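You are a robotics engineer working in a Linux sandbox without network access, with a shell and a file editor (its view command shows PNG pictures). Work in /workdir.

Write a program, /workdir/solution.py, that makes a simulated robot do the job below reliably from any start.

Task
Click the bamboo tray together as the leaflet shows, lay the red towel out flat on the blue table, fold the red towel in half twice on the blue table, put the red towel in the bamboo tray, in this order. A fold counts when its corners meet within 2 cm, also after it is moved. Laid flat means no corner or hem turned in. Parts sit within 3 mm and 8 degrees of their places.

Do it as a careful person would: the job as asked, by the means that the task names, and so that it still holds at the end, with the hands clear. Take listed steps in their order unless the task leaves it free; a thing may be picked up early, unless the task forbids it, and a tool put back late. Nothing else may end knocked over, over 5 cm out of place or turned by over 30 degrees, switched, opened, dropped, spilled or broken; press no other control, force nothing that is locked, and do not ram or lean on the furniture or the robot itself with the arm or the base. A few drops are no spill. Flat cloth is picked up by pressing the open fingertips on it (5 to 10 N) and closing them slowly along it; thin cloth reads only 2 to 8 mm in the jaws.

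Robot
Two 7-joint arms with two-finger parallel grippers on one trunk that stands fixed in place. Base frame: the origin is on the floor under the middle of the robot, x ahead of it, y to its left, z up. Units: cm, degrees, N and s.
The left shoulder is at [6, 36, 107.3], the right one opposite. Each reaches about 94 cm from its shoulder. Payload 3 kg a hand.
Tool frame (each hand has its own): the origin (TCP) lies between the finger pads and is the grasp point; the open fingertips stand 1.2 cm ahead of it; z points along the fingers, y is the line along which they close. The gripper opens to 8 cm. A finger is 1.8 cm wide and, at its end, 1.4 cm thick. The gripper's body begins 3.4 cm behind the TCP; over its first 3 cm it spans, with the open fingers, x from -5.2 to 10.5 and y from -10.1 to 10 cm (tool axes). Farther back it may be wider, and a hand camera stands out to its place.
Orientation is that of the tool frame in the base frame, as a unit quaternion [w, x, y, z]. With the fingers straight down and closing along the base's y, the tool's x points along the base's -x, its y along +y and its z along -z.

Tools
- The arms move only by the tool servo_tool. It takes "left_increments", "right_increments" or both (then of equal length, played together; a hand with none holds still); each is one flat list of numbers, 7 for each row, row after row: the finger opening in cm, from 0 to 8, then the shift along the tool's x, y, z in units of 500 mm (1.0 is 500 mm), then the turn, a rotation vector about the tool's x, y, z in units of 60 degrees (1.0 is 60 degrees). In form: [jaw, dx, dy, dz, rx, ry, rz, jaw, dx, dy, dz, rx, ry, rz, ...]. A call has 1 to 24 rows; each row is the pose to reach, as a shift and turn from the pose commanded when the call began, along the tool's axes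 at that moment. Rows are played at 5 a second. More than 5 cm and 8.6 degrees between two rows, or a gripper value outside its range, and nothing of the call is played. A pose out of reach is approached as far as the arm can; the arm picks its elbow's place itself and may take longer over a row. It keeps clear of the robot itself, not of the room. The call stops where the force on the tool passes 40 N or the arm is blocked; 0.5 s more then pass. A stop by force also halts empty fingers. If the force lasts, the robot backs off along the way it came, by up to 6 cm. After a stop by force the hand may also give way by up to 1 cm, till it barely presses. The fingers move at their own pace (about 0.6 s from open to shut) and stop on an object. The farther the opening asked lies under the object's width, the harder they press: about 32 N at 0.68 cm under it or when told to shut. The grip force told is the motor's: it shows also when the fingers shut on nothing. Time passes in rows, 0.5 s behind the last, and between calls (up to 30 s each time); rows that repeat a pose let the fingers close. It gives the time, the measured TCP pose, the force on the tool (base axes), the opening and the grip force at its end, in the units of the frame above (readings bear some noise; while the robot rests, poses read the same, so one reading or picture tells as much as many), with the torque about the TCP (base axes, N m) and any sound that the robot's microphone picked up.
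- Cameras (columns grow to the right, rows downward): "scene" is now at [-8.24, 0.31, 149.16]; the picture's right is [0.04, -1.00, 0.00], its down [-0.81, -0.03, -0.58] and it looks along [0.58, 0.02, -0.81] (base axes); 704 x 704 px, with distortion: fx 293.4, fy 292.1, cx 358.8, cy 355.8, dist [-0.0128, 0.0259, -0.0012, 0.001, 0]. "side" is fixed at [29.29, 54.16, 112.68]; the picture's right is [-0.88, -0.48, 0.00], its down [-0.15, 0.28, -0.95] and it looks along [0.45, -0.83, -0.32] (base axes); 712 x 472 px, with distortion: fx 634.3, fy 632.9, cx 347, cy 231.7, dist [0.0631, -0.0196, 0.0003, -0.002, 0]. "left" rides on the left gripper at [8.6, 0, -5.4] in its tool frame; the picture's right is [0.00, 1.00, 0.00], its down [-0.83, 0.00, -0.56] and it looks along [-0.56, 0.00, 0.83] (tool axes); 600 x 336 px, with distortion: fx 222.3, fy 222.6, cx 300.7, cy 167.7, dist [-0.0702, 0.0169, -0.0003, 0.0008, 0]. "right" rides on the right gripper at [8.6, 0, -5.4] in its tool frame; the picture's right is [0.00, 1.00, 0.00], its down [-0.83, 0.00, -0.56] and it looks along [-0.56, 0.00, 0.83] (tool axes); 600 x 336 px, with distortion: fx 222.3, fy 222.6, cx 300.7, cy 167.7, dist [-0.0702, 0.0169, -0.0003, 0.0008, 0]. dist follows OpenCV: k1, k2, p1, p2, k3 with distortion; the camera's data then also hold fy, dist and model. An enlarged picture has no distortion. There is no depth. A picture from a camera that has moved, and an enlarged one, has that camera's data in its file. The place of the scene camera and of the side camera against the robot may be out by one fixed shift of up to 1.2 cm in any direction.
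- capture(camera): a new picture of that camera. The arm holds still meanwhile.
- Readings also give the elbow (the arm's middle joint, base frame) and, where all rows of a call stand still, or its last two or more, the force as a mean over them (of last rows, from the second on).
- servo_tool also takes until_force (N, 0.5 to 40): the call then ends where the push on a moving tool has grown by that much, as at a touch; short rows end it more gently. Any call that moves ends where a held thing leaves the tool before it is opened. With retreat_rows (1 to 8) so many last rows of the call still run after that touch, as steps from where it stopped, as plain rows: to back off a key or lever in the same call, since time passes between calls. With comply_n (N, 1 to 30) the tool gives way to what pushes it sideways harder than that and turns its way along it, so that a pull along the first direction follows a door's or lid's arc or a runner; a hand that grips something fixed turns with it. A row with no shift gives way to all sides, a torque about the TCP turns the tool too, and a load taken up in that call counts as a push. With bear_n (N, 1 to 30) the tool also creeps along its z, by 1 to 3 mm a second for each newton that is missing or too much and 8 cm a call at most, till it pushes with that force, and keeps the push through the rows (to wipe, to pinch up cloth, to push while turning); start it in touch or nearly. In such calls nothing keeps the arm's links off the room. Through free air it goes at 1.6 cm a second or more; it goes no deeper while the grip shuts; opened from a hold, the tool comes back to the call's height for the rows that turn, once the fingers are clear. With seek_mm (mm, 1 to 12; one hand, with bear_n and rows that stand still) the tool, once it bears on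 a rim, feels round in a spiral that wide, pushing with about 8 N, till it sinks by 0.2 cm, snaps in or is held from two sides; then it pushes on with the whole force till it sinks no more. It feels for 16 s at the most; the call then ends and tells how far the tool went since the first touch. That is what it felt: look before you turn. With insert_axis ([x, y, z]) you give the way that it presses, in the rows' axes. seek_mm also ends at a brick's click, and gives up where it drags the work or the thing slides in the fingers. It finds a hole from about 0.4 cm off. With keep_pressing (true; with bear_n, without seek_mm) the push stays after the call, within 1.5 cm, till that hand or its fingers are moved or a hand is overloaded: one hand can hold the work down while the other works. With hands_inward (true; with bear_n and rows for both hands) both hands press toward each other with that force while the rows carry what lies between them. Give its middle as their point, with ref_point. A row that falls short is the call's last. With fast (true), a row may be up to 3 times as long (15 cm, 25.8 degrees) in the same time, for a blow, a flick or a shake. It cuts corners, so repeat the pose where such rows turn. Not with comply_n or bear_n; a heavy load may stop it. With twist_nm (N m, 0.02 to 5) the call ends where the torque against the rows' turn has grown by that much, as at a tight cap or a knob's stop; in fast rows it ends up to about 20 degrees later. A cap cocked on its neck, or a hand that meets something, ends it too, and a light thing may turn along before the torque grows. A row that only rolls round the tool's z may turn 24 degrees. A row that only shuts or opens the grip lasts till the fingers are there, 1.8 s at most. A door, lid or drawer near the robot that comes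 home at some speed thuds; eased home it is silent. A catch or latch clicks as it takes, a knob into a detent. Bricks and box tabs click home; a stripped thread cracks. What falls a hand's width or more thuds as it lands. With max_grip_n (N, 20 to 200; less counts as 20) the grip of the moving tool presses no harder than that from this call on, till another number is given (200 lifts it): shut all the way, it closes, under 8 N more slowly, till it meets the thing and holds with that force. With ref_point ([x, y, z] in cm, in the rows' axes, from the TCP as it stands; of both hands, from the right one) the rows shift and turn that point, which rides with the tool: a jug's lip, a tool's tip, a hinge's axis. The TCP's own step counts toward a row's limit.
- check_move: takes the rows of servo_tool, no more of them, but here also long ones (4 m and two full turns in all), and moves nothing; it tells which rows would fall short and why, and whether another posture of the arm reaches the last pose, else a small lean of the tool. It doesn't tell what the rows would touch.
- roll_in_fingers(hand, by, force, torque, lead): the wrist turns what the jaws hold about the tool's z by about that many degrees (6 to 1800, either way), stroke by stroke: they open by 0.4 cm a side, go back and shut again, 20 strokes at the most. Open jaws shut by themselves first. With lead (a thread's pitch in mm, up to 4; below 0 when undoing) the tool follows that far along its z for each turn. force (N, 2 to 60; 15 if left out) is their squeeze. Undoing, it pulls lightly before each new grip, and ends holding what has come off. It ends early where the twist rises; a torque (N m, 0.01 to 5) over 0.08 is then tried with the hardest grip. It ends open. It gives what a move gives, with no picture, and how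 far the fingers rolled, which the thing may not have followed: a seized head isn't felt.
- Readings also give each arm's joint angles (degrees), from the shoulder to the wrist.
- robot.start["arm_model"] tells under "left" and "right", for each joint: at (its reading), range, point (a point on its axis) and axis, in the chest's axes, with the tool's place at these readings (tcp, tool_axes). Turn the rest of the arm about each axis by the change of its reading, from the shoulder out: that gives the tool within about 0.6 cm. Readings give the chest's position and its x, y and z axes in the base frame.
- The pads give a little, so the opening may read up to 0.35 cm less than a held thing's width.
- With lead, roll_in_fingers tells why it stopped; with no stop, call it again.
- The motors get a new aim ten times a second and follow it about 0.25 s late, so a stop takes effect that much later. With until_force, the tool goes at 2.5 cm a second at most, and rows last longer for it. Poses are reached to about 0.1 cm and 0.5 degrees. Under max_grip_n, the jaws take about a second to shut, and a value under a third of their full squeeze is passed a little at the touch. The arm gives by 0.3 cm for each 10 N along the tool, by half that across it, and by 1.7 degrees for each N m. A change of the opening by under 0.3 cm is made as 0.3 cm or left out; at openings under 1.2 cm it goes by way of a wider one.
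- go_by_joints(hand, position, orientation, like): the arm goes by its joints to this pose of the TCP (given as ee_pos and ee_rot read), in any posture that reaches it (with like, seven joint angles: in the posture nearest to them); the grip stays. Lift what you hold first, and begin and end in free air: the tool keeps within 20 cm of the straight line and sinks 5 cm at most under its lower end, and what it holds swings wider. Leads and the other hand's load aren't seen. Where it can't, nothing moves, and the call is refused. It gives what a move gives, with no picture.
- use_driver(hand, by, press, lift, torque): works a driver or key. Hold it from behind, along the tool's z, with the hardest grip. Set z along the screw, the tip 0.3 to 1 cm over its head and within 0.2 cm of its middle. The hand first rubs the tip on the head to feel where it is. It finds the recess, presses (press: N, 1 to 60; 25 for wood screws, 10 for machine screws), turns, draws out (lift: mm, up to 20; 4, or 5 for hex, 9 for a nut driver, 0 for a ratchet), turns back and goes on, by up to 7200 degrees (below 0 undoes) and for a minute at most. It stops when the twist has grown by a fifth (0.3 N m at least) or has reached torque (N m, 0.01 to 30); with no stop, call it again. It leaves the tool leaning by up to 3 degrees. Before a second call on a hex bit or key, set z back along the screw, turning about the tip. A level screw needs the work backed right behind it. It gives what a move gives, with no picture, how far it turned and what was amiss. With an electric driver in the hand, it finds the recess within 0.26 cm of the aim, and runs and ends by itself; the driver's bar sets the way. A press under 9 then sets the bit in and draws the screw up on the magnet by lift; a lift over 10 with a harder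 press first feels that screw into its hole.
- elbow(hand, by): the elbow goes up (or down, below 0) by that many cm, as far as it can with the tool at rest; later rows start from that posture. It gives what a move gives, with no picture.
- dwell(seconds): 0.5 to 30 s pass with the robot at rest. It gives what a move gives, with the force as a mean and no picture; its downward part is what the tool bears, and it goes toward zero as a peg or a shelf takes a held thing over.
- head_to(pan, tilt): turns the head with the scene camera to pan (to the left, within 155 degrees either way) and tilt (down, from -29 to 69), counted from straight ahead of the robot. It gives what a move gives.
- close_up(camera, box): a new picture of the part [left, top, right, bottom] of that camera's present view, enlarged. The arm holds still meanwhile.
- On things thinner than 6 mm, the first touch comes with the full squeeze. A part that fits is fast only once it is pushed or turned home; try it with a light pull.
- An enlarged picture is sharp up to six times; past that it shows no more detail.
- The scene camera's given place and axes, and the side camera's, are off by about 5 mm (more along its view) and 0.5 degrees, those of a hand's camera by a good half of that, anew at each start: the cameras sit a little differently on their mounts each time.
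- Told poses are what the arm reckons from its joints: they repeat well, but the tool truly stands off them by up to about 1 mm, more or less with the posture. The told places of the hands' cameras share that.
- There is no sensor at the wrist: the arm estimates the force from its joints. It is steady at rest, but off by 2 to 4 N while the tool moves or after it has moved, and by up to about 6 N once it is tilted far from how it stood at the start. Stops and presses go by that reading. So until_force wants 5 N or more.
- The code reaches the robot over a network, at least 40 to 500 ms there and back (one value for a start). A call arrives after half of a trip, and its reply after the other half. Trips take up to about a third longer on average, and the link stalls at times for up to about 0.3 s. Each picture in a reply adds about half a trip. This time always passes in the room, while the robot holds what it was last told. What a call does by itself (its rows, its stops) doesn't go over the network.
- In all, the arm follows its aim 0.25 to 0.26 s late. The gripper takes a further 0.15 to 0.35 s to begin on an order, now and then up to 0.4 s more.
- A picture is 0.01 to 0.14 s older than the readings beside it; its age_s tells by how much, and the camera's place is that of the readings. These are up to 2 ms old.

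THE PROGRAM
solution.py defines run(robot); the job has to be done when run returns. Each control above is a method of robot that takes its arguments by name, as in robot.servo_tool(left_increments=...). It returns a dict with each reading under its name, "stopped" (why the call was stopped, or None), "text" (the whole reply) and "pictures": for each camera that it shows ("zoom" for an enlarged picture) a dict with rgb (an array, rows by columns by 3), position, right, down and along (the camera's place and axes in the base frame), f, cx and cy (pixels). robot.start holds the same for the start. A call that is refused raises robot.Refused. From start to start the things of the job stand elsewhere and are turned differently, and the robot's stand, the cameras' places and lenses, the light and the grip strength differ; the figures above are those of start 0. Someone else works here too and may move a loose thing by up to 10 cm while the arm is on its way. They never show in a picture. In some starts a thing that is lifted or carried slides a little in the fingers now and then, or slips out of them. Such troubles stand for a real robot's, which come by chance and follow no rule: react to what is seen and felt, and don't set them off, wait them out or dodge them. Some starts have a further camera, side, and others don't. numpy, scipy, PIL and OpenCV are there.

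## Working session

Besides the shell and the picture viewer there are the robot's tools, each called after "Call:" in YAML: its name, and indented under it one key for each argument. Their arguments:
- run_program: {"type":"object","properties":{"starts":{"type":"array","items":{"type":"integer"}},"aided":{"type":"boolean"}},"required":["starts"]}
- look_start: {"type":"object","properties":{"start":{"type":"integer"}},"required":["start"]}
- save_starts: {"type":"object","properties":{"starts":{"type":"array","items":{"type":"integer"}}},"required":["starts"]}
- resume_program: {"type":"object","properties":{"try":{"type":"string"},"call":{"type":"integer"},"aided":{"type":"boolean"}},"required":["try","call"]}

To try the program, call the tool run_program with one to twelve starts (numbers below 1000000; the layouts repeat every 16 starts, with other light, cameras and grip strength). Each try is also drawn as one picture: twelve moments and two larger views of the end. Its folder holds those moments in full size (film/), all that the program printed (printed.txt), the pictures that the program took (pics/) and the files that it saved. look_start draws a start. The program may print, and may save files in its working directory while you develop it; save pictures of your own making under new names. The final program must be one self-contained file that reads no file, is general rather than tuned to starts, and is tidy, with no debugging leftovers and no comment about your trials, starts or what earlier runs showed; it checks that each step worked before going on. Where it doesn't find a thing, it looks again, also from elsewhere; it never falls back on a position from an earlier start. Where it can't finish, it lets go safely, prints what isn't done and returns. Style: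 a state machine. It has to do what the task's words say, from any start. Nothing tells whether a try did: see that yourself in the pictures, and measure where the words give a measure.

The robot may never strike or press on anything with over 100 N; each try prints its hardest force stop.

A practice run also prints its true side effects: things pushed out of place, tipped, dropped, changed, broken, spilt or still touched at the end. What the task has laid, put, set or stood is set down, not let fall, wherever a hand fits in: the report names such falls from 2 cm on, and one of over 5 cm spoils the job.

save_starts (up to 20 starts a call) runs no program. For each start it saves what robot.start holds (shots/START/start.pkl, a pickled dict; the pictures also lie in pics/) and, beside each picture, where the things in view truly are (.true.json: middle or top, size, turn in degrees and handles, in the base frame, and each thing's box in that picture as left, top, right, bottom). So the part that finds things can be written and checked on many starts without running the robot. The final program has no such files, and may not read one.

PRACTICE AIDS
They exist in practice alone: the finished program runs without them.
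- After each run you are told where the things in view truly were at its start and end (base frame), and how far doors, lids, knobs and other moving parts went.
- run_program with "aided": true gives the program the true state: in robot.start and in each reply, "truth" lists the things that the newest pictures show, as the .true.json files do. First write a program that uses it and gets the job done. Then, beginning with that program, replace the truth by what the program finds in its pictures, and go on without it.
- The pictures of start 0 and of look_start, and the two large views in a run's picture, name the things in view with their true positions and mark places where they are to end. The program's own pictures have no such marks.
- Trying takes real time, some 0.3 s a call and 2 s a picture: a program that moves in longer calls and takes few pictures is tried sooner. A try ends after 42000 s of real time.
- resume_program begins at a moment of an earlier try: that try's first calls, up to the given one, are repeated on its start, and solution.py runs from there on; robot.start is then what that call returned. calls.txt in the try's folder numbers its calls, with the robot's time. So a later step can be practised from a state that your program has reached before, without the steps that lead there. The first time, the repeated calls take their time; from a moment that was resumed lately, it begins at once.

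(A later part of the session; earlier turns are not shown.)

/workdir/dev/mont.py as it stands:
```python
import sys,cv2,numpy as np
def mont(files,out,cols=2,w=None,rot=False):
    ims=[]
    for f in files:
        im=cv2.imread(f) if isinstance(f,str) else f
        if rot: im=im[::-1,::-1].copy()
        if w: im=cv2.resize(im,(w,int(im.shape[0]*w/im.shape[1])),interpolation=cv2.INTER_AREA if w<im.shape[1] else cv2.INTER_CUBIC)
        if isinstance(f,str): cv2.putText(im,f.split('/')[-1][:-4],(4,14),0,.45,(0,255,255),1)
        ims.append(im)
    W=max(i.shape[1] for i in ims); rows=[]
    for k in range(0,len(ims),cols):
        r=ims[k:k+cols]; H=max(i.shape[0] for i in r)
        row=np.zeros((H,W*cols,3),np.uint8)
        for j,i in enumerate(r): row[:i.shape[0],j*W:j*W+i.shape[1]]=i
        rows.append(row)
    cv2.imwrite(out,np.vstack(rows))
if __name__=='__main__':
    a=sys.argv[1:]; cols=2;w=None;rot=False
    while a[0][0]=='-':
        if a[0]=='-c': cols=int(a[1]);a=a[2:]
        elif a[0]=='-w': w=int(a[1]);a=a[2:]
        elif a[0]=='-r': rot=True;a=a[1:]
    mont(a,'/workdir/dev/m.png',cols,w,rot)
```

Call:
run_program:
  starts: [2,18,34,50,66,82,98,114,130,146]
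  aided: true

```text
start 2: the program ran to its end; ended at 109 s after 47 calls; force stops 1, the hardest at 40 N; side effects: none; picture: runs/007_start2/film.png
truly, at the start (base frame, cm): bamboo tray middle [66.9, -37.5, 75.7], turned 35.0 degrees; back board middle [64.8, -7.1, 76.6], turned -109.0 degrees; name block middle [71.9, -3.6, 76.2], turned -118.0 degrees; black side rail middle [50.4, -4.5, 74.8], turned 86.0 degrees; black side rail middle [49.9, -11.4, 74.8], turned 86.0 degrees; red towel middle [63.8, 24.8, 74.1], its own corners [[45.8, -0.7, 74.1], [81.2, -0.6, 74.1], [81.4, 49.2, 74.1], [45.9, 49.3, 74.1]], 100% lying open; blue table top [76.5, 0.0, 74.0], turned -90.0 degrees; bamboo tray top [66.9, -37.5, 74.6], turned 35.0 degrees; leaflet middle [100.6, -0.8, 87.3], turned -90.0 degrees
truly, at the end (base frame, cm): bamboo tray middle [66.9, -37.5, 75.7], turned 35.0 degrees; back board middle [64.8, -7.1, 76.6], turned -109.0 degrees; name block middle [71.6, -3.3, 76.1], turned -112.0 degrees; black side rail middle [50.4, -5.7, 74.8], turned 90.0 degrees; black side rail middle [49.9, -11.4, 74.8], turned 86.0 degrees; red towel middle [56.3, 14.5, 75.2], its own corners [[50.1, 10.2, 74.1], [72.6, 16.1, 74.1], [64.2, 29.0, 74.1], [58.7, 28.3, 74.1]], 34% lying open; blue table top [76.5, 0.0, 74.0], turned -90.0 degrees; bamboo tray top [66.9, -37.5, 74.6], turned 35.0 degrees
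start 2 (5, 7, 28, 'back', 0, 5, 28, 'T1')
flat [[45.8, -0.7, 74.1], [81.2, -0.6, 74.1], [81.4, 49.2, 74.1], [45.9, 49.3, 74.1]] 74.2 1.0
pinch 3.8 [('left', [78.75, 24.36, 75.52], 0.2, 36.9), ('right', [48.25, 24.32, 75.6], 0.23, 34.4)]
up [('left', 0.2, 36.6, [0.2, -0.1, -0.3]), ('right', 0.23, 34.4, [-0.4, 1.0, -2.3])] None []
hang1 [[45.7, 24.9, 76.6], [80.9, 22.9, 77.0], [83.2, 24.2, 79.0], [47.9, 25.2, 76.1]] 101.1 0.1
at start [('left', 0.2, 36.7, [-0.5, -1.0, 2.7]), ('right', 0.23, 33.8, [1.1, -1.1, -2.5])] None []
stopped stopped in row 16 (right hand): the force on the tool passed its limit at 40 N (the readings are from after the stop); the commanded pose is now the measured one
laid [('left', 0.2, 37.4, [-1.5, -1.2, 0.5]), ('right', 0.23, 34.6, [1.8, 0.4, -2.9])] stopped in row 16 (right hand): the force on the tool passed its limit at 40 N (the readings are from after the stop); the commanded pose is now the measured one []
fold1 [[44.4, 30.2, 74.1], [80.0, 29.6, 74.1], [81.9, 28.1, 74.1], [46.5, 30.8, 74.1]] 76.2 0.53
GAP1 [-2.1 -0.6  0. ] [-1.9  1.5  0. ]
pinch 3.3 [('left', [63.12, 26.83, 75.57], 0.23, 37.2), ('right', [62.31, 9.31, 75.54], 0.2, 37.6)]
up [('left', 0.23, 36.3, [0.2, 1.2, -1.0]), ('right', 0.2, 36.6, [1.8, 0.4, -2.5])] None []
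hang2 [[49.2, 17.5, 74.1], [72.8, 21.4, 74.1], [64.4, 29.5, 74.9], [62.9, 30.3, 78.1]] 94.1 0.21
at start [('left', 0.23, 37.3, [0.5, -0.3, 1.5]), ('right', 0.2, 36.7, [-3.3, 3.0, -1.4])] None []
laid [('left', 0.23, 36.7, [0.3, 0.0, 0.5]), ('right', 0.2, 37.5, [-0.3, 1.3, -2.1])] None []
fold2 [[50.1, 10.2, 74.1], [72.6, 16.1, 74.1], [64.2, 29.0, 74.1], [58.7, 28.3, 74.1]] 79.5 0.34
GAP2 23.5
pinch 2.6 [('right', [53.13, 0.41, 75.78], 0.0, 28.4)]
up [('right', 0.0, 29.4, [-0.1, 0.2, 1.2])] None []
hang3 [[50.1, 10.2, 74.1], [72.6, 16.1, 74.1], [64.2, 29.0, 74.1], [58.7, 28.3, 74.1]] 79.5 0.34
at start [('right', 0.0, 28.4, [-0.8, 0.4, -2.0])] None []
laid [('right', 0.0, 28.5, [0.2, -0.1, -2.5])] None []
 towel [[50.1, 10.2, 74.1], [72.6, 16.1, 74.1], [64.2, 29.0, 74.1], [58.7, 28.3, 74.1]] 79.5 0.34
tray [[50.1, 10.2, 74.1], [72.6, 16.1, 74.1], [64.2, 29.0, 74.1], [58.7, 28.3, 74.1]] 79.5 0.34
GAP3 23.5
real 502.36491227149963

start 18: the program ran to its end; ended at 102 s after 47 calls; force stops 0; side effects: none; picture: runs/007_start18/film.png
truly, at the start (base frame, cm): bamboo tray middle [66.9, -37.5, 75.7], turned 35.0 degrees; back board middle [64.8, -7.1, 76.6], turned -109.0 degrees; name block middle [71.9, -3.6, 76.2], turned -118.0 degrees; black side rail middle [50.4, -4.5, 74.8], turned 86.0 degrees; black side rail middle [49.9, -11.4, 74.8], turned 86.0 degrees; red towel middle [63.8, 24.7, 74.1], its own corners [[45.8, -0.7, 74.1], [81.2, -0.6, 74.1], [81.4, 49.2, 74.1], [45.9, 49.3, 74.1]], 100% lying open; blue table top [76.5, 0.0, 74.0], turned -90.0 degrees; bamboo tray top [66.9, -37.5, 74.6], turned 35.0 degrees
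truly, at the end (base frame, cm): bamboo tray middle [66.9, -37.5, 75.7], turned 35.0 degrees; back board middle [64.8, -7.1, 76.6], turned -109.0 degrees; name block middle [71.8, -3.5, 76.1], turned -115.0 degrees; black side rail middle [50.9, -8.0, 74.8], turned 105.0 degrees; black side rail middle [50.1, -12.6, 74.8], turned 97.0 degrees; red towel middle [53.8, 15.3, 74.8], its own corners [[56.2, 19.3, 74.1], [68.8, 16.7, 74.1], [61.4, 29.2, 74.1], [60.3, 29.6, 74.1]], 31% lying open; blue table top [76.5, 0.0, 74.0], turned -90.0 degrees; bamboo tray top [66.9, -37.5, 74.6], turned 35.0 degrees
start 18 (5, 7, 28, 'wipe', 0, 6, 28, 'T2')
flat [[45.8, -0.7, 74.1], [81.2, -0.6, 74.1], [81.4, 49.2, 74.1], [45.9, 49.3, 74.1]] 74.2 1.0
pinch 3.1 [('left', [78.97, 24.33, 75.43], 0.23, 27.8), ('right', [48.23, 24.42, 75.63], 0.23, 26.2)]
up [('left', 0.23, 27.6, [1.5, -2.2, -1.3]), ('right', 0.23, 25.7, [-2.0, -0.8, -0.4])] None []
hang1 [[45.4, 23.8, 76.9], [80.8, 23.9, 76.1], [81.6, 24.4, 76.5], [46.2, 25.4, 76.7]] 101.3 0.06
at start [('left', 0.23, 27.3, [0.4, -0.5, -2.7]), ('right', 0.23, 25.5, [0.1, 0.0, 0.4])] None []
laid [('left', 0.23, 27.0, [-0.1, 0.4, -1.3]), ('right', 0.23, 24.9, [-0.3, 1.2, 2.2])] None []
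fold1 [[44.7, 30.5, 74.1], [80.2, 30.4, 74.1], [81.1, 30.2, 74.2], [45.5, 31.0, 74.2]] 75.8 0.53
GAP1 [-0.8 -0.5 -0.1] [-0.9  0.2 -0.1]
pinch 3.8 [('left', [62.94, 27.53, 75.5], 1.05, 32.1), ('right', [62.76, 10.12, 75.68], 0.9, 28.5)]
up [('left', 1.05, 31.2, [0.9, -3.7, -1.8]), ('right', 0.82, 26.4, [-2.5, 2.7, -1.9])] None []
hang2 [[56.5, 23.1, 74.1], [67.4, 20.1, 74.1], [63.6, 30.0, 76.6], [63.1, 29.5, 77.4]] 94.4 0.11
at start [('left', 1.01, 29.7, [-1.1, -4.1, -3.7]), ('right', 0.82, 26.4, [-2.9, 3.2, 0.3])] None []
laid [('left', 1.01, 30.3, [1.4, -6.1, -2.8]), ('right', 0.82, 26.7, [0.9, 2.6, 4.6])] None []
fold2 [[56.2, 19.3, 74.1], [68.8, 16.6, 74.1], [61.4, 29.2, 74.1], [60.3, 29.6, 74.1]] 78.2 0.31
GAP2 15.5
pinch 2.4 [('right', [53.36, 0.15, 75.66], 0.0, 26.8)]
up [('right', 0.0, 27.3, [-1.6, 0.0, -0.8])] None []
hang3 [[56.2, 19.3, 74.1], [68.8, 16.7, 74.1], [61.4, 29.2, 74.1], [60.3, 29.6, 74.1]] 77.9 0.31
at start [('right', 0.0, 27.1, [1.2, -2.2, 1.5])] None []
laid [('right', 0.0, 27.7, [-0.5, -2.2, 1.4])] None []
 towel [[56.2, 19.3, 74.1], [68.8, 16.7, 74.1], [61.4, 29.2, 74.1], [60.3, 29.6, 74.1]] 77.9 0.31
tray [[56.2, 19.3, 74.1], [68.8, 16.7, 74.1], [61.4, 29.2, 74.1], [60.3, 29.6, 74.1]] 77.9 0.31
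GAP3 15.4
real 533.5065095424652

start 34: the program ran to its end; ended at 101 s after 47 calls; force stops 0; side effects: red towel on the floor; picture: runs/007_start34/film.png
truly, at the start (base frame, cm): bamboo tray middle [66.9, -37.5, 75.7], turned 35.0 degrees; back board middle [64.8, -7.1, 76.6], turned -109.0 degrees; name block middle [71.9, -3.6, 76.2], turned -118.0 degrees; black side rail middle [50.4, -4.5, 74.8], turned 86.0 degrees; black side rail middle [49.9, -11.4, 74.8], turned 86.0 degrees; red towel middle [63.8, 24.7, 74.1], its own corners [[45.8, -0.7, 74.1], [81.2, -0.6, 74.1], [81.4, 49.2, 74.1], [45.9, 49.3, 74.1]], 100% lying open; blue table top [76.5, 0.0, 74.0], turned -90.0 degrees; bamboo tray top [66.9, -37.5, 74.6], turned 35.0 degrees
truly, at the end (base frame, cm): bamboo tray middle [66.9, -37.5, 75.7], turned 35.0 degrees; back board middle [64.8, -7.1, 76.6], turned -109.0 degrees; name block middle [71.8, -3.5, 76.1], turned -115.0 degrees; black side rail middle [50.4, -4.5, 74.8], turned 86.0 degrees; black side rail middle [49.9, -11.4, 74.8], turned 86.0 degrees; red towel middle [38.5, 11.9, 1.8], its own corners [[34.7, 16.0, 2.2], [26.1, 26.8, 0.1], [39.6, -1.1, 0.1], [36.7, 11.2, 0.1]], 22% lying open; blue table top [76.5, 0.0, 74.0], turned -90.0 degrees; bamboo tray top [66.9, -37.5, 74.6], turned 35.0 degrees
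start 34 (5, 7, 0, 'wipe', 0, 6, 0, 'T3')
flat [[45.8, -0.7, 74.1], [81.2, -0.6, 74.1], [81.4, 49.2, 74.1], [45.9, 49.3, 74.1]] 74.2 1.0
pinch 3.0 [('left', [78.82, 24.32, 75.55], 0.23, 23.8), ('right', [48.33, 24.38, 75.54], 0.26, 31.0)]
up [('left', 0.23, 23.7, [0.3, 1.3, -0.8]), ('right', 0.23, 30.9, [0.6, 1.1, 0.0])] None []
hang1 [[45.6, 23.9, 76.8], [81.0, 24.2, 76.4], [81.8, 24.9, 76.8], [46.4, 25.4, 76.6]] 101.4 0.06
at start [('left', 0.23, 24.0, [-0.2, -0.4, -2.0]), ('right', 0.23, 30.7, [1.1, 0.5, 0.1])] None ['right hand out of reach, approached as far as the arm can: row 5 (row 5: the arm is stretched; short by 2.1 cm and 0.0 degrees)']
laid [('left', 0.23, 23.7, [-0.7, 0.1, 1.4]), ('right', 0.23, 31.9, [0.7, 2.2, 1.9])] None []
fold1 [[44.1, 29.6, 74.1], [79.6, 30.2, 74.1], [80.3, 30.0, 74.2], [44.8, 30.1, 74.1]] 75.8 0.53
GAP1 [-0.7 -0.5  0. ] [-0.7  0.2 -0.1]
pinch 4.9 [('left', [62.22, 26.99, 75.56], 1.22, 27.4), ('right', [62.44, 9.47, 75.44], 1.22, 27.0)]
up [('left', 1.22, 27.3, [-0.1, -1.3, -1.3]), ('right', 1.17, 25.5, [0.6, 3.0, -0.7])] None []
hang2 [[50.7, 17.0, 74.1], [71.7, 19.9, 74.1], [62.6, 29.6, 76.5], [62.4, 29.8, 77.7]] 94.4 0.18
at start [('left', 1.22, 27.1, [-0.8, -1.3, 0.3]), ('right', 1.17, 26.2, [0.2, 2.4, 0.0])] None []
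laid [('left', 1.22, 27.3, [1.3, -2.3, 0.7]), ('right', 1.17, 24.6, [2.5, 1.6, 1.4])] None []
fold2 [[34.7, 16.0, 2.2], [26.1, 26.8, 0.1], [39.6, -1.1, 0.1], [36.7, 11.2, 0.1]] 6.4 0.22
GAP2 31.0
pinch 2.5 [('right', [25.87, -8.31, 75.47], 0.0, 23.5)]
up [('right', 0.0, 23.3, [0.8, 1.4, -0.8])] None []
hang3 [[34.7, 16.0, 2.2], [26.1, 26.8, 0.1], [39.6, -1.1, 0.1], [36.7, 11.2, 0.1]] 6.4 0.22
at start [('right', 0.0, 23.7, [0.8, 1.4, 2.1])] None []
laid [('right', 0.0, 23.4, [0.5, 2.2, 2.1])] None []
 towel [[34.7, 16.0, 2.2], [26.1, 26.8, 0.1], [39.6, -1.1, 0.1], [36.7, 11.2, 0.1]] 6.4 0.22
tray [[34.7, 16.0, 2.2], [26.1, 26.8, 0.1], [39.6, -1.1, 0.1], [36.7, 11.2, 0.1]] 6.4 0.22
GAP3 31.0
real 526.2548215389252

start 50: the program ran to its end; ended at 113 s after 49 calls; force stops 0; side effects: none; picture: runs/007_start50/film.png
truly, at the start (base frame, cm): bamboo tray middle [66.9, -37.5, 75.7], turned 35.0 degrees; back board middle [64.8, -7.1, 76.6], turned -109.0 degrees; name block middle [71.9, -3.6, 76.2], turned -118.0 degrees; black side rail middle [50.4, -4.5, 74.8], turned 86.0 degrees; black side rail middle [49.9, -11.4, 74.8], turned 86.0 degrees; red towel middle [63.8, 24.8, 74.1], its own corners [[45.8, -0.7, 74.1], [81.2, -0.6, 74.1], [81.4, 49.2, 74.1], [45.9, 49.3, 74.1]], 100% lying open; blue table top [76.5, 0.0, 74.0], turned -90.0 degrees; bamboo tray top [66.9, -37.5, 74.6], turned 35.0 degrees
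truly, at the end (base frame, cm): bamboo tray middle [66.9, -37.5, 75.7], turned 35.0 degrees; back board middle [64.8, -7.1, 76.6], turned -109.0 degrees; name block middle [71.9, -3.5, 76.1], turned -117.0 degrees; black side rail middle [50.6, -5.7, 74.8], turned 96.0 degrees; black side rail middle [49.9, -11.4, 74.8], turned 86.0 degrees; red towel middle [67.1, -36.5, 76.6], its own corners [[75.4, -39.2, 74.7], [79.3, -31.0, 75.2], [69.1, -31.2, 74.7], [65.6, -33.1, 75.5]], 21% lying open; blue table top [76.5, 0.0, 74.0], turned -90.0 degrees; bamboo tray top [66.9, -37.5, 74.6], turned 35.0 degrees
start 50 (4, 7, 28, 'back', 3, 5, 45, 'T4')
flat [[45.8, -0.7, 74.1], [81.2, -0.6, 74.1], [81.4, 49.2, 74.1], [45.9, 49.3, 74.1]] 74.2 1.0
pinch 7.4 [('left', [78.86, 24.26, 75.59], 0.29, 3.3), ('right', [48.34, 24.44, 75.68], 0.28, 5.2)]
up [('left', 0.28, 3.0, [-1.4, 0.8, -0.3]), ('right', 0.28, 5.3, [1.1, 1.2, -1.6])] None []
hang1 [[45.5, 23.3, 76.7], [80.9, 24.0, 76.3], [81.8, 24.5, 76.7], [46.3, 24.9, 76.4]] 101.3 0.06
at start [('left', 0.28, 3.1, [-2.4, 0.3, -1.3]), ('right', 0.28, 4.7, [1.0, 0.6, -0.7])] None []
laid [('left', 0.28, 2.7, [-2.2, 1.5, -0.7]), ('right', 0.28, 4.9, [-0.4, 1.9, -0.6])] None []
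fold1 [[44.1, 30.4, 74.1], [79.7, 30.6, 74.1], [80.4, 30.4, 74.2], [44.8, 30.8, 74.2]] 75.8 0.52
GAP1 [-0.7 -0.4 -0.1] [-0.7  0.2 -0.1]
pinch 7.7 [('left', [62.33, 27.47, 75.6], 0.75, 3.1), ('right', [62.21, 10.16, 75.49], 0.28, 10.5)]
up [('left', 0.22, 23.1, [-0.2, 0.2, -0.3]), ('right', 0.24, 9.2, [1.3, 0.4, -0.5])] None []
hang2 [[49.5, 16.2, 74.1], [72.1, 21.8, 74.1], [64.6, 29.1, 76.2], [60.8, 28.5, 75.8]] 93.7 0.2
at start [('left', 0.22, 23.2, [0.3, -1.1, 2.0]), ('right', 0.24, 10.0, [0.7, 2.7, -2.1])] None []
laid [('left', 0.22, 23.3, [0.9, -1.2, 2.0]), ('right', 0.24, 10.1, [1.7, 3.3, -0.2])] None ['left hand out of reach, approached as far as the arm can: row 1 (row 1: joint 6 at its end (1 is at the shoulder); short by 1.6 cm and 0.0 degrees)']
fold2 [[57.0, 7.3, 74.1], [78.9, 19.2, 74.1], [69.6, 28.9, 74.2], [69.0, 28.8, 74.1]] 80.1 0.29
GAP2 25.0
pinch 3.4 [('right', [55.74, 8.81, 75.98], 0.39, 23.1)]
up [('right', 0.36, 22.9, [0.0, 0.3, -1.7])] None []
hang3 [[62.6, 0.4, 74.2], [66.2, 7.0, 74.6], [59.7, 14.1, 76.0], [57.8, 14.1, 78.9]] 101.8 0.12
at start [('right', 0.36, 23.2, [1.1, 0.0, -1.5])] None []
laid [('right', 0.36, 23.2, [1.7, -0.3, 0.1])] None []
 towel [[75.4, -39.2, 74.7], [79.3, -31.0, 75.2], [69.1, -31.2, 74.7], [65.6, -33.1, 75.5]] 80.6 0.21
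tray [[75.4, -39.2, 74.7], [79.3, -31.0, 75.2], [69.1, -31.2, 74.7], [65.6, -33.1, 75.5]] 80.6 0.21
GAP3 13.9
real 698.0377163887024

start 66: the program ran to its end; ended at 99 s after 47 calls; force stops 1, the hardest at 67 N; side effects: none; picture: runs/007_start66/film.png
truly, at the start (base frame, cm): bamboo tray middle [66.9, -37.5, 75.7], turned 35.0 degrees; back board middle [64.8, -7.1, 76.6], turned -109.0 degrees; name block middle [71.9, -3.6, 76.2], turned -118.0 degrees; black side rail middle [50.4, -4.5, 74.8], turned 86.0 degrees; black side rail middle [49.9, -11.4, 74.8], turned 86.0 degrees; red towel middle [63.8, 24.8, 74.1], its own corners [[45.8, -0.7, 74.1], [81.2, -0.6, 74.1], [81.4, 49.2, 74.1], [45.9, 49.3, 74.1]], 100% lying open; blue table top [76.5, 0.0, 74.0], turned -90.0 degrees; bamboo tray top [66.9, -37.5, 74.6], turned 35.0 degrees
truly, at the end (base frame, cm): bamboo tray middle [66.9, -37.5, 75.7], turned 35.0 degrees; back board middle [64.8, -7.1, 76.6], turned -109.0 degrees; name block middle [71.8, -3.4, 76.1], turned -115.0 degrees; black side rail middle [50.3, -4.7, 74.8], turned 87.0 degrees; black side rail middle [49.9, -11.4, 74.8], turned 86.0 degrees; red towel middle [63.4, 14.6, 75.6], its own corners [[55.2, 10.6, 74.1], [74.6, 17.4, 74.1], [66.1, 29.2, 74.1], [62.4, 30.5, 74.2]], 28% lying open; blue table top [76.5, 0.0, 74.0], turned -90.0 degrees; bamboo tray top [66.9, -37.5, 74.6], turned 35.0 degrees
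start 66 (4, 9, 28, 'up', 0, 7, 45, 'T3')
flat [[45.8, -0.7, 74.1], [81.2, -0.6, 74.1], [81.4, 49.2, 74.1], [45.9, 49.3, 74.1]] 74.2 1.0
pinch 7.2 [('left', [78.94, 24.25, 75.48], 0.29, 3.5), ('right', [48.23, 24.41, 75.61], 0.25, 7.4)]
up [('left', 0.27, 4.1, [-0.1, 2.3, -0.5]), ('right', 0.25, 8.3, [0.3, 0.4, 0.2])] None []
hang1 [[45.6, 23.8, 76.7], [81.0, 24.2, 76.2], [81.8, 24.4, 76.7], [46.3, 24.2, 76.3]] 101.2 0.06
at start [('left', 0.27, 3.5, [-1.3, 0.4, -0.3]), ('right', 0.23, 7.4, [2.2, 0.5, 0.3])] None []
stopped stopped in row 16 (right hand): the force on the tool passed its limit at 67 N (the readings are from after the stop); the commanded pose is now the measured one
laid [('left', 0.27, 3.3, [0.2, 0.3, -0.3]), ('right', 0.23, 6.6, [0.3, 0.8, 0.6])] stopped in row 16 (right hand): the force on the tool passed its limit at 67 N (the readings are from after the stop); the commanded pose is now the measured one []
fold1 [[44.9, 30.6, 74.1], [80.4, 30.5, 74.1], [81.2, 30.4, 74.2], [45.6, 31.7, 74.1]] 75.9 0.53
GAP1 [-0.7 -1.1  0. ] [-0.8  0.1 -0.1]
pinch 4.0 [('left', [63.1, 27.78, 75.53], 1.15, 33.5), ('right', [62.69, 10.36, 75.5], 1.15, 32.8)]
up [('left', 1.09, 32.9, [1.7, 0.1, -1.3]), ('right', 1.11, 30.4, [0.1, 1.4, -0.4])] None []
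hang2 [[51.4, 16.7, 74.1], [72.1, 18.4, 74.1], [63.5, 30.5, 76.2], [63.3, 30.4, 77.8]] 94.6 0.17
at start [('left', 1.15, 32.5, [-0.8, 1.9, -0.4]), ('right', 1.07, 29.1, [-3.4, 2.0, -0.1])] None []
laid [('left', 1.15, 33.1, [-1.1, 2.2, -0.7]), ('right', 1.07, 29.2, [-0.6, 1.5, -0.5])] None ['left hand out of reach, approached as far as the arm can: row 4 (row 4: joint 6 at its end (1 is at the shoulder); short by 1.9 cm and 0.0 degrees)']
fold2 [[55.2, 10.6, 74.1], [74.6, 17.4, 74.1], [66.1, 29.2, 74.1], [62.4, 30.5, 74.2]] 79.4 0.28
GAP2 21.6
pinch 2.3 [('right', [56.36, 0.4, 75.84], 0.0, 25.7)]
up [('right', 0.0, 25.7, [-1.4, 0.1, 0.7])] None []
hang3 [[55.2, 10.6, 74.1], [74.6, 17.4, 74.1], [66.1, 29.2, 74.1], [62.4, 30.5, 74.2]] 79.4 0.28
at start [('right', 0.0, 25.8, [-1.0, -0.3, 1.2])] None []
laid [('right', 0.0, 25.9, [-1.5, 0.4, 0.8])] None []
 towel [[55.2, 10.6, 74.1], [74.6, 17.4, 74.1], [66.1, 29.2, 74.1], [62.4, 30.5, 74.2]] 79.4 0.28
tray [[55.2, 10.6, 74.1], [74.6, 17.4, 74.1], [66.1, 29.2, 74.1], [62.4, 30.5, 74.2]] 79.4 0.28
GAP3 21.6
real 447.1137855052948

start 82: the program ran to its end; ended at 132 s after 49 calls; force stops 0; side effects: none; picture: runs/007_start82/film.png
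truly, at the start (base frame, cm): bamboo tray middle [66.9, -37.5, 75.7], turned 35.0 degrees; back board middle [64.8, -7.1, 76.6], turned -109.0 degrees; name block middle [71.9, -3.6, 76.2], turned -118.0 degrees; black side rail middle [50.4, -4.5, 74.8], turned 86.0 degrees; black side rail middle [49.9, -11.4, 74.8], turned 86.0 degrees; red towel middle [63.8, 24.7, 74.1], its own corners [[45.8, -0.7, 74.1], [81.2, -0.6, 74.1], [81.4, 49.2, 74.1], [45.9, 49.3, 74.1]], 100% lying open; blue table top [76.5, 0.0, 74.0], turned -90.0 degrees; bamboo tray top [66.9, -37.5, 74.6], turned 35.0 degrees
truly, at the end (base frame, cm): bamboo tray middle [66.9, -37.5, 75.7], turned 35.0 degrees; back board middle [64.8, -7.1, 76.6], turned -109.0 degrees; name block middle [71.8, -3.5, 76.1], turned -115.0 degrees; black side rail middle [50.5, -5.5, 74.8], turned 94.0 degrees; black side rail middle [49.9, -11.4, 74.8], turned 86.0 degrees; red towel middle [64.1, -39.8, 76.8], its own corners [[56.2, -29.9, 74.9], [72.1, -32.3, 74.7], [69.2, -30.9, 74.9], [53.1, -32.5, 75.0]], 24% lying open; blue table top [76.5, 0.0, 74.0], turned -90.0 degrees; bamboo tray top [66.9, -37.5, 74.6], turned 35.0 degrees
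start 82 (6, 7, 28, 'back', 3, 7, 28, 'T1')
flat [[45.8, -0.7, 74.1], [81.2, -0.6, 74.1], [81.4, 49.2, 74.1], [45.9, 49.3, 74.1]] 74.2 1.0
pinch 7.8 [('left', [78.94, 24.23, 75.57], 0.29, 6.0), ('right', [48.34, 24.4, 75.62], 0.42, 3.6)]
up [('left', 0.26, 6.0, [-0.5, 1.5, -1.7]), ('right', 0.23, 32.4, [1.5, -0.4, -2.0])] None []
hang1 [[45.7, 24.1, 76.7], [81.1, 24.2, 76.2], [81.9, 24.5, 76.7], [46.4, 24.3, 76.4]] 101.3 0.06
at start [('left', 0.26, 5.7, [0.4, 0.8, -1.9]), ('right', 0.23, 33.4, [1.1, 1.6, -1.5])] None []
laid [('left', 0.26, 5.9, [-1.8, 0.1, -1.3]), ('right', 0.23, 33.2, [2.1, 2.1, -2.9])] None []
fold1 [[44.4, 30.4, 74.1], [80.0, 30.5, 74.1], [80.7, 30.3, 74.2], [45.1, 30.8, 74.2]] 75.9 0.53
GAP1 [-0.7 -0.4 -0.1] [-0.7  0.2 -0.1]
pinch 7.8 [('left', [62.58, 27.47, 75.59], 0.83, 28.5), ('right', [62.45, 10.22, 75.55], 0.65, 8.2)]
up [('left', 0.81, 27.5, [0.3, -1.4, -1.7]), ('right', 0.31, 32.9, [0.2, 2.2, -1.7])] None []
hang2 [[60.1, 29.5, 76.5], [62.4, 30.1, 75.9], [65.2, 29.7, 76.9], [60.2, 29.7, 78.0]] 95.0 0.09
at start [('left', 0.83, 28.2, [-2.3, 0.2, -1.1]), ('right', 0.31, 33.3, [-1.6, -1.6, -0.6])] None []
laid [('left', 0.83, 28.1, [-0.7, -1.6, -1.3]), ('right', 0.31, 32.5, [1.5, -0.5, 2.2])] None []
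fold2 [[62.0, 28.4, 74.1], [62.9, 29.3, 74.1], [62.4, 29.7, 74.4], [59.9, 28.8, 74.1]] 78.6 0.28
GAP2 3.0
pinch 7.5 [('right', [53.59, 8.8, 75.56], 0.7, 13.9)]
up [('right', 0.65, 12.5, [-2.1, -0.2, -3.8])] None []
hang3 [[47.1, 21.9, 74.1], [61.0, 20.7, 85.3], [59.1, 21.1, 85.8], [46.0, 23.3, 76.6]] 107.8 0.11
at start [('right', 0.65, 12.0, [1.2, 1.0, -2.5])] None []
laid [('right', 0.65, 11.5, [1.2, 0.5, -1.2])] None []
 towel [[56.2, -29.9, 74.9], [72.1, -32.3, 74.7], [69.2, -30.9, 74.9], [53.1, -32.5, 75.0]] 80.4 0.24
tray [[56.2, -29.9, 74.9], [72.1, -32.3, 74.7], [69.2, -30.9, 74.9], [53.1, -32.5, 75.0]] 80.4 0.24
GAP3 19.0
real 863.861492395401

start 98: the program ran to its end; ended at 96 s after 49 calls; force stops 0; side effects: none; picture: runs/007_start98/film.png
truly, at the start (base frame, cm): bamboo tray middle [66.9, -37.5, 75.7], turned 35.0 degrees; back board middle [64.8, -7.1, 76.6], turned -109.0 degrees; name block middle [71.9, -3.6, 76.2], turned -118.0 degrees; black side rail middle [50.4, -4.5, 74.8], turned 86.0 degrees; black side rail middle [49.9, -11.4, 74.8], turned 86.0 degrees; red towel middle [63.8, 24.8, 74.1], its own corners [[45.8, -0.7, 74.1], [81.2, -0.6, 74.1], [81.4, 49.2, 74.1], [45.9, 49.3, 74.1]], 100% lying open; blue table top [76.5, 0.0, 74.0], turned -90.0 degrees; bamboo tray top [66.9, -37.5, 74.6], turned 35.0 degrees
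truly, at the end (base frame, cm): bamboo tray middle [66.9, -37.5, 75.7], turned 35.0 degrees; back board middle [64.8, -7.1, 76.6], turned -109.0 degrees; name block middle [71.8, -3.5, 76.1], turned -116.0 degrees; black side rail middle [50.5, -0.7, 74.8], turned 87.0 degrees; black side rail middle [49.9, -11.4, 74.8], turned 86.0 degrees; red towel middle [58.4, 11.7, 75.1], its own corners [[65.0, 23.1, 74.1], [66.7, 22.8, 74.1], [64.8, 23.7, 74.4], [62.7, 23.7, 74.1]], 20% lying open; blue table top [76.5, 0.0, 74.0], turned -90.0 degrees; bamboo tray top [66.9, -37.5, 74.6], turned 35.0 degrees
start 98 (4.5, 9, 15, 'wipe', 3, 6, 45, 'T2')
flat [[45.8, -0.7, 74.1], [81.2, -0.6, 74.1], [81.4, 49.2, 74.1], [45.9, 49.3, 74.1]] 74.2 1.0
pinch 3.2 [('left', [79.0, 24.27, 75.51], 0.23, 34.1), ('right', [48.35, 24.52, 75.61], 0.23, 34.1)]
up [('left', 0.23, 34.1, [-0.7, 0.0, -0.3]), ('right', 0.23, 34.1, [1.3, 1.2, -0.7])] None []
hang1 [[45.5, 23.1, 76.7], [81.0, 23.7, 76.1], [81.8, 24.2, 76.5], [46.4, 25.5, 76.5]] 101.1 0.07
at start [('left', 0.23, 34.1, [-1.7, 1.2, -0.3]), ('right', 0.23, 34.2, [1.1, 1.3, -0.4])] None []
laid [('left', 0.23, 33.9, [-1.7, 1.6, -0.6]), ('right', 0.23, 34.1, [1.0, 1.8, 0.0])] None []
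fold1 [[44.3, 30.0, 74.1], [79.8, 30.2, 74.1], [80.6, 30.0, 74.2], [45.0, 30.5, 74.2]] 75.8 0.53
GAP1 [-0.7 -0.5 -0.1] [-0.8  0.2 -0.1]
pinch 7.5 [('left', [62.57, 27.13, 75.56], 0.62, 10.3), ('right', [62.39, 9.79, 75.48], 1.15, 34.1)]
up [('left', 0.37, 34.2, [-0.6, -1.2, 0.0]), ('right', 1.08, 31.3, [0.1, 3.1, -0.7])] None []
hang2 [[61.1, 30.6, 76.6], [61.7, 30.3, 76.1], [63.7, 31.1, 78.3], [60.8, 30.9, 78.2]] 95.4 0.08
at start [('left', 0.37, 34.9, [-1.4, -1.3, -0.2]), ('right', 1.06, 30.8, [-0.3, 2.7, -1.4])] None []
laid [('left', 0.37, 33.9, [-1.7, -3.7, 0.2]), ('right', 1.08, 31.6, [2.3, 5.5, 0.7])] None ['left hand out of reach, approached as far as the arm can: row 1 (row 1: joint 6 at its end (1 is at the shoulder); short by 1.6 cm and 0.0 degrees)']
fold2 [[65.0, 23.1, 74.1], [66.7, 22.8, 74.1], [64.8, 23.7, 74.4], [62.7, 23.8, 74.1]] 79.1 0.2
GAP2 4.1
pinch 2.2 [('right', [56.71, 0.0, 76.81], 0.0, 26.8)]
up [('right', 0.0, 26.3, [-0.5, 0.9, -0.9])] None []
hang3 [[65.0, 23.1, 74.1], [66.7, 22.8, 74.1], [64.8, 23.7, 74.4], [62.7, 23.7, 74.1]] 79.1 0.2
at start [('right', 0.0, 26.4, [1.2, 1.7, 0.7])] None []
laid [('right', 0.0, 26.1, [0.9, 1.6, -0.1])] None []
 towel [[65.0, 23.1, 74.1], [66.7, 22.8, 74.1], [64.8, 23.7, 74.4], [62.7, 23.7, 74.1]] 79.1 0.2
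tray [[65.0, 23.1, 74.1], [66.7, 22.8, 74.1], [64.8, 23.7, 74.4], [62.7, 23.7, 74.1]] 79.1 0.2
GAP3 4.1
real 515.6472778320312

start 114: the program ran to its end; ended at 95 s after 47 calls; force stops 1, the hardest at 63 N; side effects: red towel on the floor; picture: runs/007_start114/film.png
truly, at the start (base frame, cm): bamboo tray middle [66.9, -37.5, 75.7], turned 35.0 degrees; back board middle [64.8, -7.1, 76.6], turned -109.0 degrees; name block middle [71.9, -3.6, 76.2], turned -118.0 degrees; black side rail middle [50.4, -4.5, 74.8], turned 86.0 degrees; black side rail middle [49.9, -11.4, 74.8], turned 86.0 degrees; red towel middle [63.8, 24.8, 74.1], its own corners [[45.8, -0.7, 74.1], [81.2, -0.6, 74.1], [81.4, 49.2, 74.1], [45.9, 49.3, 74.1]], 100% lying open; blue table top [76.5, 0.0, 74.0], turned -90.0 degrees; bamboo tray top [66.9, -37.5, 74.6], turned 35.0 degrees; leaflet middle [100.6, -0.8, 87.3], turned -90.0 degrees
truly, at the end (base frame, cm): bamboo tray middle [66.9, -37.5, 75.7], turned 35.0 degrees; back board middle [64.8, -7.1, 76.6], turned -109.0 degrees; name block middle [71.9, -3.5, 76.1], turned -117.0 degrees; black side rail middle [50.1, -5.8, 74.8], turned 88.0 degrees; black side rail middle [49.9, -11.4, 74.8], turned 86.0 degrees; red towel middle [30.0, -45.2, 1.5], its own corners [[28.6, -51.5, 0.1], [35.7, -48.9, 0.1], [34.8, -40.6, 0.1], [29.1, -37.6, 0.5]], 28% lying open; blue table top [76.5, 0.0, 74.0], turned -90.0 degrees; bamboo tray top [66.9, -37.5, 74.6], turned 35.0 degrees
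start 114 (4.5, 5, 28, 'wipe', 0, 6, 28, 'T5')
flat [[45.8, -0.7, 74.1], [81.2, -0.6, 74.1], [81.4, 49.2, 74.1], [45.9, 49.3, 74.1]] 74.2 1.0
pinch 7.2 [('left', [78.82, 24.32, 75.56], 0.22, 40.5), ('right', [48.21, 24.37, 75.64], 0.26, 40.5)]
up [('left', 0.22, 40.2, [1.5, 0.7, -1.8]), ('right', 0.22, 39.3, [-0.1, -1.4, -2.2])] None []
hang1 [[45.5, 23.7, 76.9], [80.8, 23.8, 76.4], [81.7, 24.2, 76.8], [46.2, 24.4, 76.6]] 101.4 0.06
at start [('left', 0.22, 40.2, [-0.3, 0.6, 1.1]), ('right', 0.22, 39.8, [1.0, -2.5, -3.2])] None []
stopped stopped in row 16 (right hand): the force on the tool passed its limit at 63 N (the readings are from after the stop); the commanded pose is now the measured one
laid [('left', 0.22, 39.9, [0.5, 0.5, 0.2]), ('right', 0.22, 40.1, [-0.6, -2.2, -2.0])] stopped in row 16 (right hand): the force on the tool passed its limit at 63 N (the readings are from after the stop); the commanded pose is now the measured one []
fold1 [[44.5, 30.5, 74.1], [80.0, 30.8, 74.1], [80.8, 30.5, 74.2], [45.2, 31.0, 74.2]] 75.8 0.53
GAP1 [-0.7 -0.5 -0.1] [-0.8  0.3 -0.1]
pinch 2.8 [('left', [62.62, 27.67, 75.62], 0.38, 39.8), ('right', [62.6, 10.19, 75.56], 1.06, 39.8)]
up [('left', 0.38, 40.3, [3.0, -0.8, -0.6]), ('right', 0.99, 40.6, [0.1, -0.3, -1.3])] None []
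hang2 [[62.4, 30.9, 76.7], [63.3, 30.5, 76.1], [63.2, 31.7, 78.3], [62.0, 31.1, 78.2]] 94.7 0.07
at start [('left', 0.38, 39.8, [2.0, -0.6, -1.0]), ('right', 0.93, 40.1, [0.2, -0.5, -2.1])] None []
laid [('left', 0.38, 40.1, [2.6, -1.1, 2.3]), ('right', 0.96, 40.1, [0.5, -1.7, -1.0])] None []
fold2 [[30.8, -25.4, 74.1], [33.7, -30.8, 74.6], [42.5, -28.9, 78.9], [42.0, -24.5, 79.0]] 105.3 0.11
GAP2 13.1
pinch 0.9 [('right', [29.72, -43.95, 95.48], 6.98, 0.1)]
up [('right', 0.0, 30.1, [-1.0, -2.0, -1.9])] None []
hang3 [[28.6, -51.5, 0.1], [35.7, -48.9, 0.1], [34.8, -40.6, 0.1], [29.1, -37.6, 0.5]] 7.6 0.28
at start [('right', 0.0, 30.5, [0.9, -2.3, -0.5])] None []
laid [('right', 0.0, 30.2, [0.5, -0.7, -0.3])] None []
 towel [[28.6, -51.5, 0.1], [35.7, -48.9, 0.1], [34.8, -40.6, 0.1], [29.1, -37.6, 0.5]] 7.6 0.28
tray [[28.6, -51.5, 0.1], [35.7, -48.9, 0.1], [34.8, -40.6, 0.1], [29.1, -37.6, 0.5]] 7.6 0.28
GAP3 13.9
real 542.9543142318726

start 130: the program ran to its end; ended at 96 s after 47 calls; force stops 2, the hardest at 48 N; side effects: none; picture: runs/007_start130/film.png
truly, at the start (base frame, cm): bamboo tray middle [66.9, -37.5, 75.7], turned 35.0 degrees; back board middle [64.8, -7.1, 76.6], turned -109.0 degrees; name block middle [71.9, -3.6, 76.2], turned -118.0 degrees; black side rail middle [50.4, -4.5, 74.8], turned 86.0 degrees; black side rail middle [49.9, -11.4, 74.8], turned 86.0 degrees; red towel middle [63.8, 24.8, 74.1], its own corners [[45.8, -0.7, 74.1], [81.2, -0.6, 74.1], [81.4, 49.2, 74.1], [45.9, 49.3, 74.1]], 100% lying open; blue table top [76.5, 0.0, 74.0], turned -90.0 degrees; bamboo tray top [66.9, -37.5, 74.6], turned 35.0 degrees
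truly, at the end (base frame, cm): bamboo tray middle [66.9, -37.5, 75.7], turned 35.0 degrees; back board middle [64.8, -7.1, 76.6], turned -109.0 degrees; name block middle [71.9, -3.5, 76.1], turned -117.0 degrees; black side rail middle [50.3, -5.0, 74.8], turned 87.0 degrees; black side rail middle [49.9, -11.4, 74.8], turned 86.0 degrees; red towel middle [64.0, 19.4, 75.7], its own corners [[66.9, 30.8, 74.1], [65.7, 31.8, 74.2], [65.7, 32.7, 74.3], [62.8, 30.0, 74.1]], 18% lying open; blue table top [76.5, 0.0, 74.0], turned -90.0 degrees; bamboo tray top [66.9, -37.5, 74.6], turned 35.0 degrees
start 130 (5, 9, 28, 'back', 0, 8, 45, 'T6')
flat [[45.8, -0.7, 74.1], [81.2, -0.6, 74.1], [81.4, 49.2, 74.1], [45.9, 49.3, 74.1]] 74.2 1.0
pinch 3.1 [('left', [78.95, 24.3, 75.47], 0.22, 37.9), ('right', [48.29, 24.52, 75.67], 0.26, 26.7)]
up [('left', 0.22, 38.1, [-0.9, 0.8, -0.6]), ('right', 0.26, 26.8, [1.1, -0.5, -0.4])] None []
hang1 [[45.6, 25.2, 76.7], [81.0, 23.4, 76.3], [81.9, 23.8, 76.7], [46.4, 25.6, 76.5]] 101.3 0.06
at start [('left', 0.22, 38.5, [-2.0, -0.7, 0.2]), ('right', 0.26, 27.0, [0.9, 1.8, -0.2])] None []
stopped stopped in row 16 (right hand): the force on the tool passed its limit at 48 N (the readings are from after the stop); the commanded pose is now the measured one
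laid [('left', 0.22, 38.5, [-0.8, 1.6, 0.3]), ('right', 0.26, 26.9, [1.3, 1.4, 0.7])] stopped in row 16 (right hand): the force on the tool passed its limit at 48 N (the readings are from after the stop); the commanded pose is now the measured one []
fold1 [[44.4, 30.4, 74.1], [79.8, 30.5, 74.1], [80.7, 30.3, 74.1], [45.1, 31.0, 74.1]] 75.8 0.53
GAP1 [-0.7 -0.6  0. ] [-0.9  0.2  0. ]
pinch 7.1 [('left', [62.66, 27.52, 75.52], 0.66, 4.7), ('right', [62.45, 10.19, 75.57], 0.95, 30.7)]
up [('left', 0.41, 38.1, [-1.6, -0.4, -1.3]), ('right', 0.34, 7.5, [0.1, 1.3, 0.5])] None []
hang2 [[61.6, 29.9, 76.3], [63.7, 31.4, 78.0], [64.0, 31.5, 78.3], [61.3, 30.2, 78.0]] 95.3 0.07
at start [('left', 0.41, 37.6, [-0.5, -1.9, -1.7]), ('right', 0.34, 7.3, [2.0, 3.3, 0.0])] None []
laid [('left', 0.41, 38.4, [-1.5, 0.3, -1.1]), ('right', 0.34, 7.3, [1.8, 3.5, -0.4])] None ['left hand out of reach, approached as far as the arm can: row 4 (row 4: joint 6 at its end (1 is at the shoulder); short by 1.9 cm and 0.0 degrees)']
fold2 [[66.9, 30.8, 74.1], [65.7, 31.8, 74.2], [65.7, 32.7, 74.3], [62.8, 30.0, 74.1]] 82.0 0.18
GAP2 4.2
pinch 2.2 [('right', [49.61, 18.97, 75.28], 0.77, 3.5)]
up [('right', 0.0, 29.7, [-0.6, -0.4, -0.4])] None []
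hang3 [[66.9, 30.8, 74.1], [65.7, 31.8, 74.2], [65.7, 32.7, 74.3], [62.8, 30.0, 74.1]] 82.0 0.18
at start [('right', 0.0, 29.8, [0.2, 0.6, -0.5])] None []
laid [('right', 0.0, 29.3, [-0.4, -0.9, 0.2])] None []
 towel [[66.9, 30.8, 74.1], [65.7, 31.8, 74.2], [65.7, 32.7, 74.3], [62.8, 30.0, 74.1]] 82.0 0.18
tray [[66.9, 30.8, 74.1], [65.7, 31.8, 74.2], [65.7, 32.7, 74.3], [62.8, 30.0, 74.1]] 82.0 0.18
GAP3 4.2
real 450.2821183204651

start 146: the program ran to its end; ended at 110 s after 49 calls; force stops 0; side effects: none; picture: runs/007_start146/film.png
truly, at the start (base frame, cm): bamboo tray middle [66.9, -37.5, 75.7], turned 35.0 degrees; back board middle [64.8, -7.1, 76.6], turned -109.0 degrees; name block middle [71.9, -3.6, 76.2], turned -118.0 degrees; black side rail middle [50.4, -4.5, 74.8], turned 86.0 degrees; black side rail middle [49.9, -11.4, 74.8], turned 86.0 degrees; red towel middle [63.8, 24.7, 74.1], its own corners [[45.8, -0.7, 74.1], [81.2, -0.6, 74.1], [81.4, 49.2, 74.1], [45.9, 49.3, 74.1]], 100% lying open; blue table top [76.5, 0.0, 74.0], turned -90.0 degrees; bamboo tray top [66.9, -37.5, 74.6], turned 35.0 degrees
truly, at the end (base frame, cm): bamboo tray middle [66.9, -37.5, 75.7], turned 35.0 degrees; back board middle [64.8, -7.1, 76.6], turned -109.0 degrees; name block middle [71.7, -3.5, 76.1], turned -115.0 degrees; black side rail middle [50.4, -4.5, 74.8], turned 86.0 degrees; black side rail middle [71.6, -48.8, 75.4], turned 125.0 degrees; red towel middle [54.9, 11.0, 75.5], its own corners [[50.7, 13.2, 74.1], [69.9, 11.3, 74.1], [66.8, 12.3, 76.1], [56.3, 18.8, 74.1]], 22% lying open; blue table top [76.5, 0.0, 74.0], turned -90.0 degrees; bamboo tray top [66.9, -37.5, 74.6], turned 35.0 degrees
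start 146 (4, 7, 0, 'wipe', 3, 5, 0, 'T2')
flat [[45.8, -0.7, 74.1], [81.2, -0.6, 74.1], [81.4, 49.2, 74.1], [45.9, 49.3, 74.1]] 74.2 1.0
pinch 7.3 [('left', [78.78, 24.21, 75.51], 0.22, 32.1), ('right', [48.28, 24.41, 75.62], 0.29, 5.6)]
up [('left', 0.22, 32.3, [0.6, -0.2, 0.9]), ('right', 0.26, 5.5, [0.9, 0.9, -1.2])] None []
hang1 [[45.7, 23.2, 77.0], [81.0, 24.0, 76.5], [82.1, 24.3, 76.9], [46.6, 25.5, 76.2]] 101.5 0.06
at start [('left', 0.22, 32.1, [1.0, -2.6, 0.1]), ('right', 0.26, 5.3, [1.9, 0.2, -0.9])] None ['right hand out of reach, approached as far as the arm can: row 5 (row 5: the arm is stretched; short by 2.3 cm and 0.0 degrees)']
laid [('left', 0.22, 31.4, [0.3, -0.3, 1.1]), ('right', 0.26, 4.8, [1.9, 2.0, 2.7])] None []
fold1 [[44.2, 29.5, 74.1], [79.7, 29.6, 74.1], [80.5, 29.5, 74.2], [44.9, 30.5, 74.1]] 75.9 0.52
GAP1 [-0.7 -1.   0. ] [-0.8  0.1 -0.1]
pinch 7.5 [('left', [62.32, 26.76, 75.53], 0.0, 4.2), ('right', [62.08, 9.3, 75.53], 0.26, 31.9)]
up [('left', 0.0, 3.8, [1.2, 1.0, 0.6]), ('right', 0.22, 31.3, [1.1, -0.5, -1.3])] None []
hang2 [[50.0, 19.3, 74.1], [72.6, 18.2, 74.1], [70.3, 17.4, 74.3], [51.5, 19.1, 74.3]] 93.7 0.2
at start [('left', 0.0, 4.0, [0.5, -0.5, 0.5]), ('right', 0.22, 30.8, [0.7, -0.6, -2.4])] None []
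laid [('left', 0.0, 3.9, [0.0, -0.7, 1.0]), ('right', 0.22, 31.7, [0.8, 0.2, 0.3])] None []
fold2 [[50.7, 13.2, 74.1], [69.9, 11.3, 74.1], [66.8, 12.3, 76.1], [56.3, 18.8, 74.1]] 78.5 0.22
GAP2 19.3
pinch 2.7 [('right', [52.68, -9.51, 75.24], 1.15, 32.1)]
up [('right', 1.12, 32.1, [0.7, -1.1, 0.0])] None []
hang3 [[50.7, 13.2, 74.1], [69.9, 11.3, 74.1], [66.8, 12.3, 76.1], [56.3, 18.8, 74.1]] 78.5 0.22
at start [('right', 1.12, 32.5, [-0.1, -0.5, -1.3])] None []
laid [('right', 1.12, 31.7, [-0.2, -0.7, -1.3])] None []
 towel [[50.7, 13.2, 74.1], [69.9, 11.3, 74.1], [66.8, 12.3, 76.1], [56.3, 18.8, 74.1]] 78.5 0.22
tray [[50.7, 13.2, 74.1], [69.9, 11.3, 74.1], [66.8, 12.3, 76.1], [56.3, 18.8, 74.1]] 78.5 0.22
GAP3 19.3
real 578.8481070995331
```

```bash
cd /workdir; f(){ ls runs/007_start$1/pics/*zoom.png | sed -n "$2"; }; python3 dev/mont.py -c 4 -w 400 $(f 18 '2,5p') $(f 82 '3,6p') $(f 98 '3,5p') $(f 82 '7p') $(f 130 '3,5p') $(f 114 '4p')
```

```text
(no output)
```

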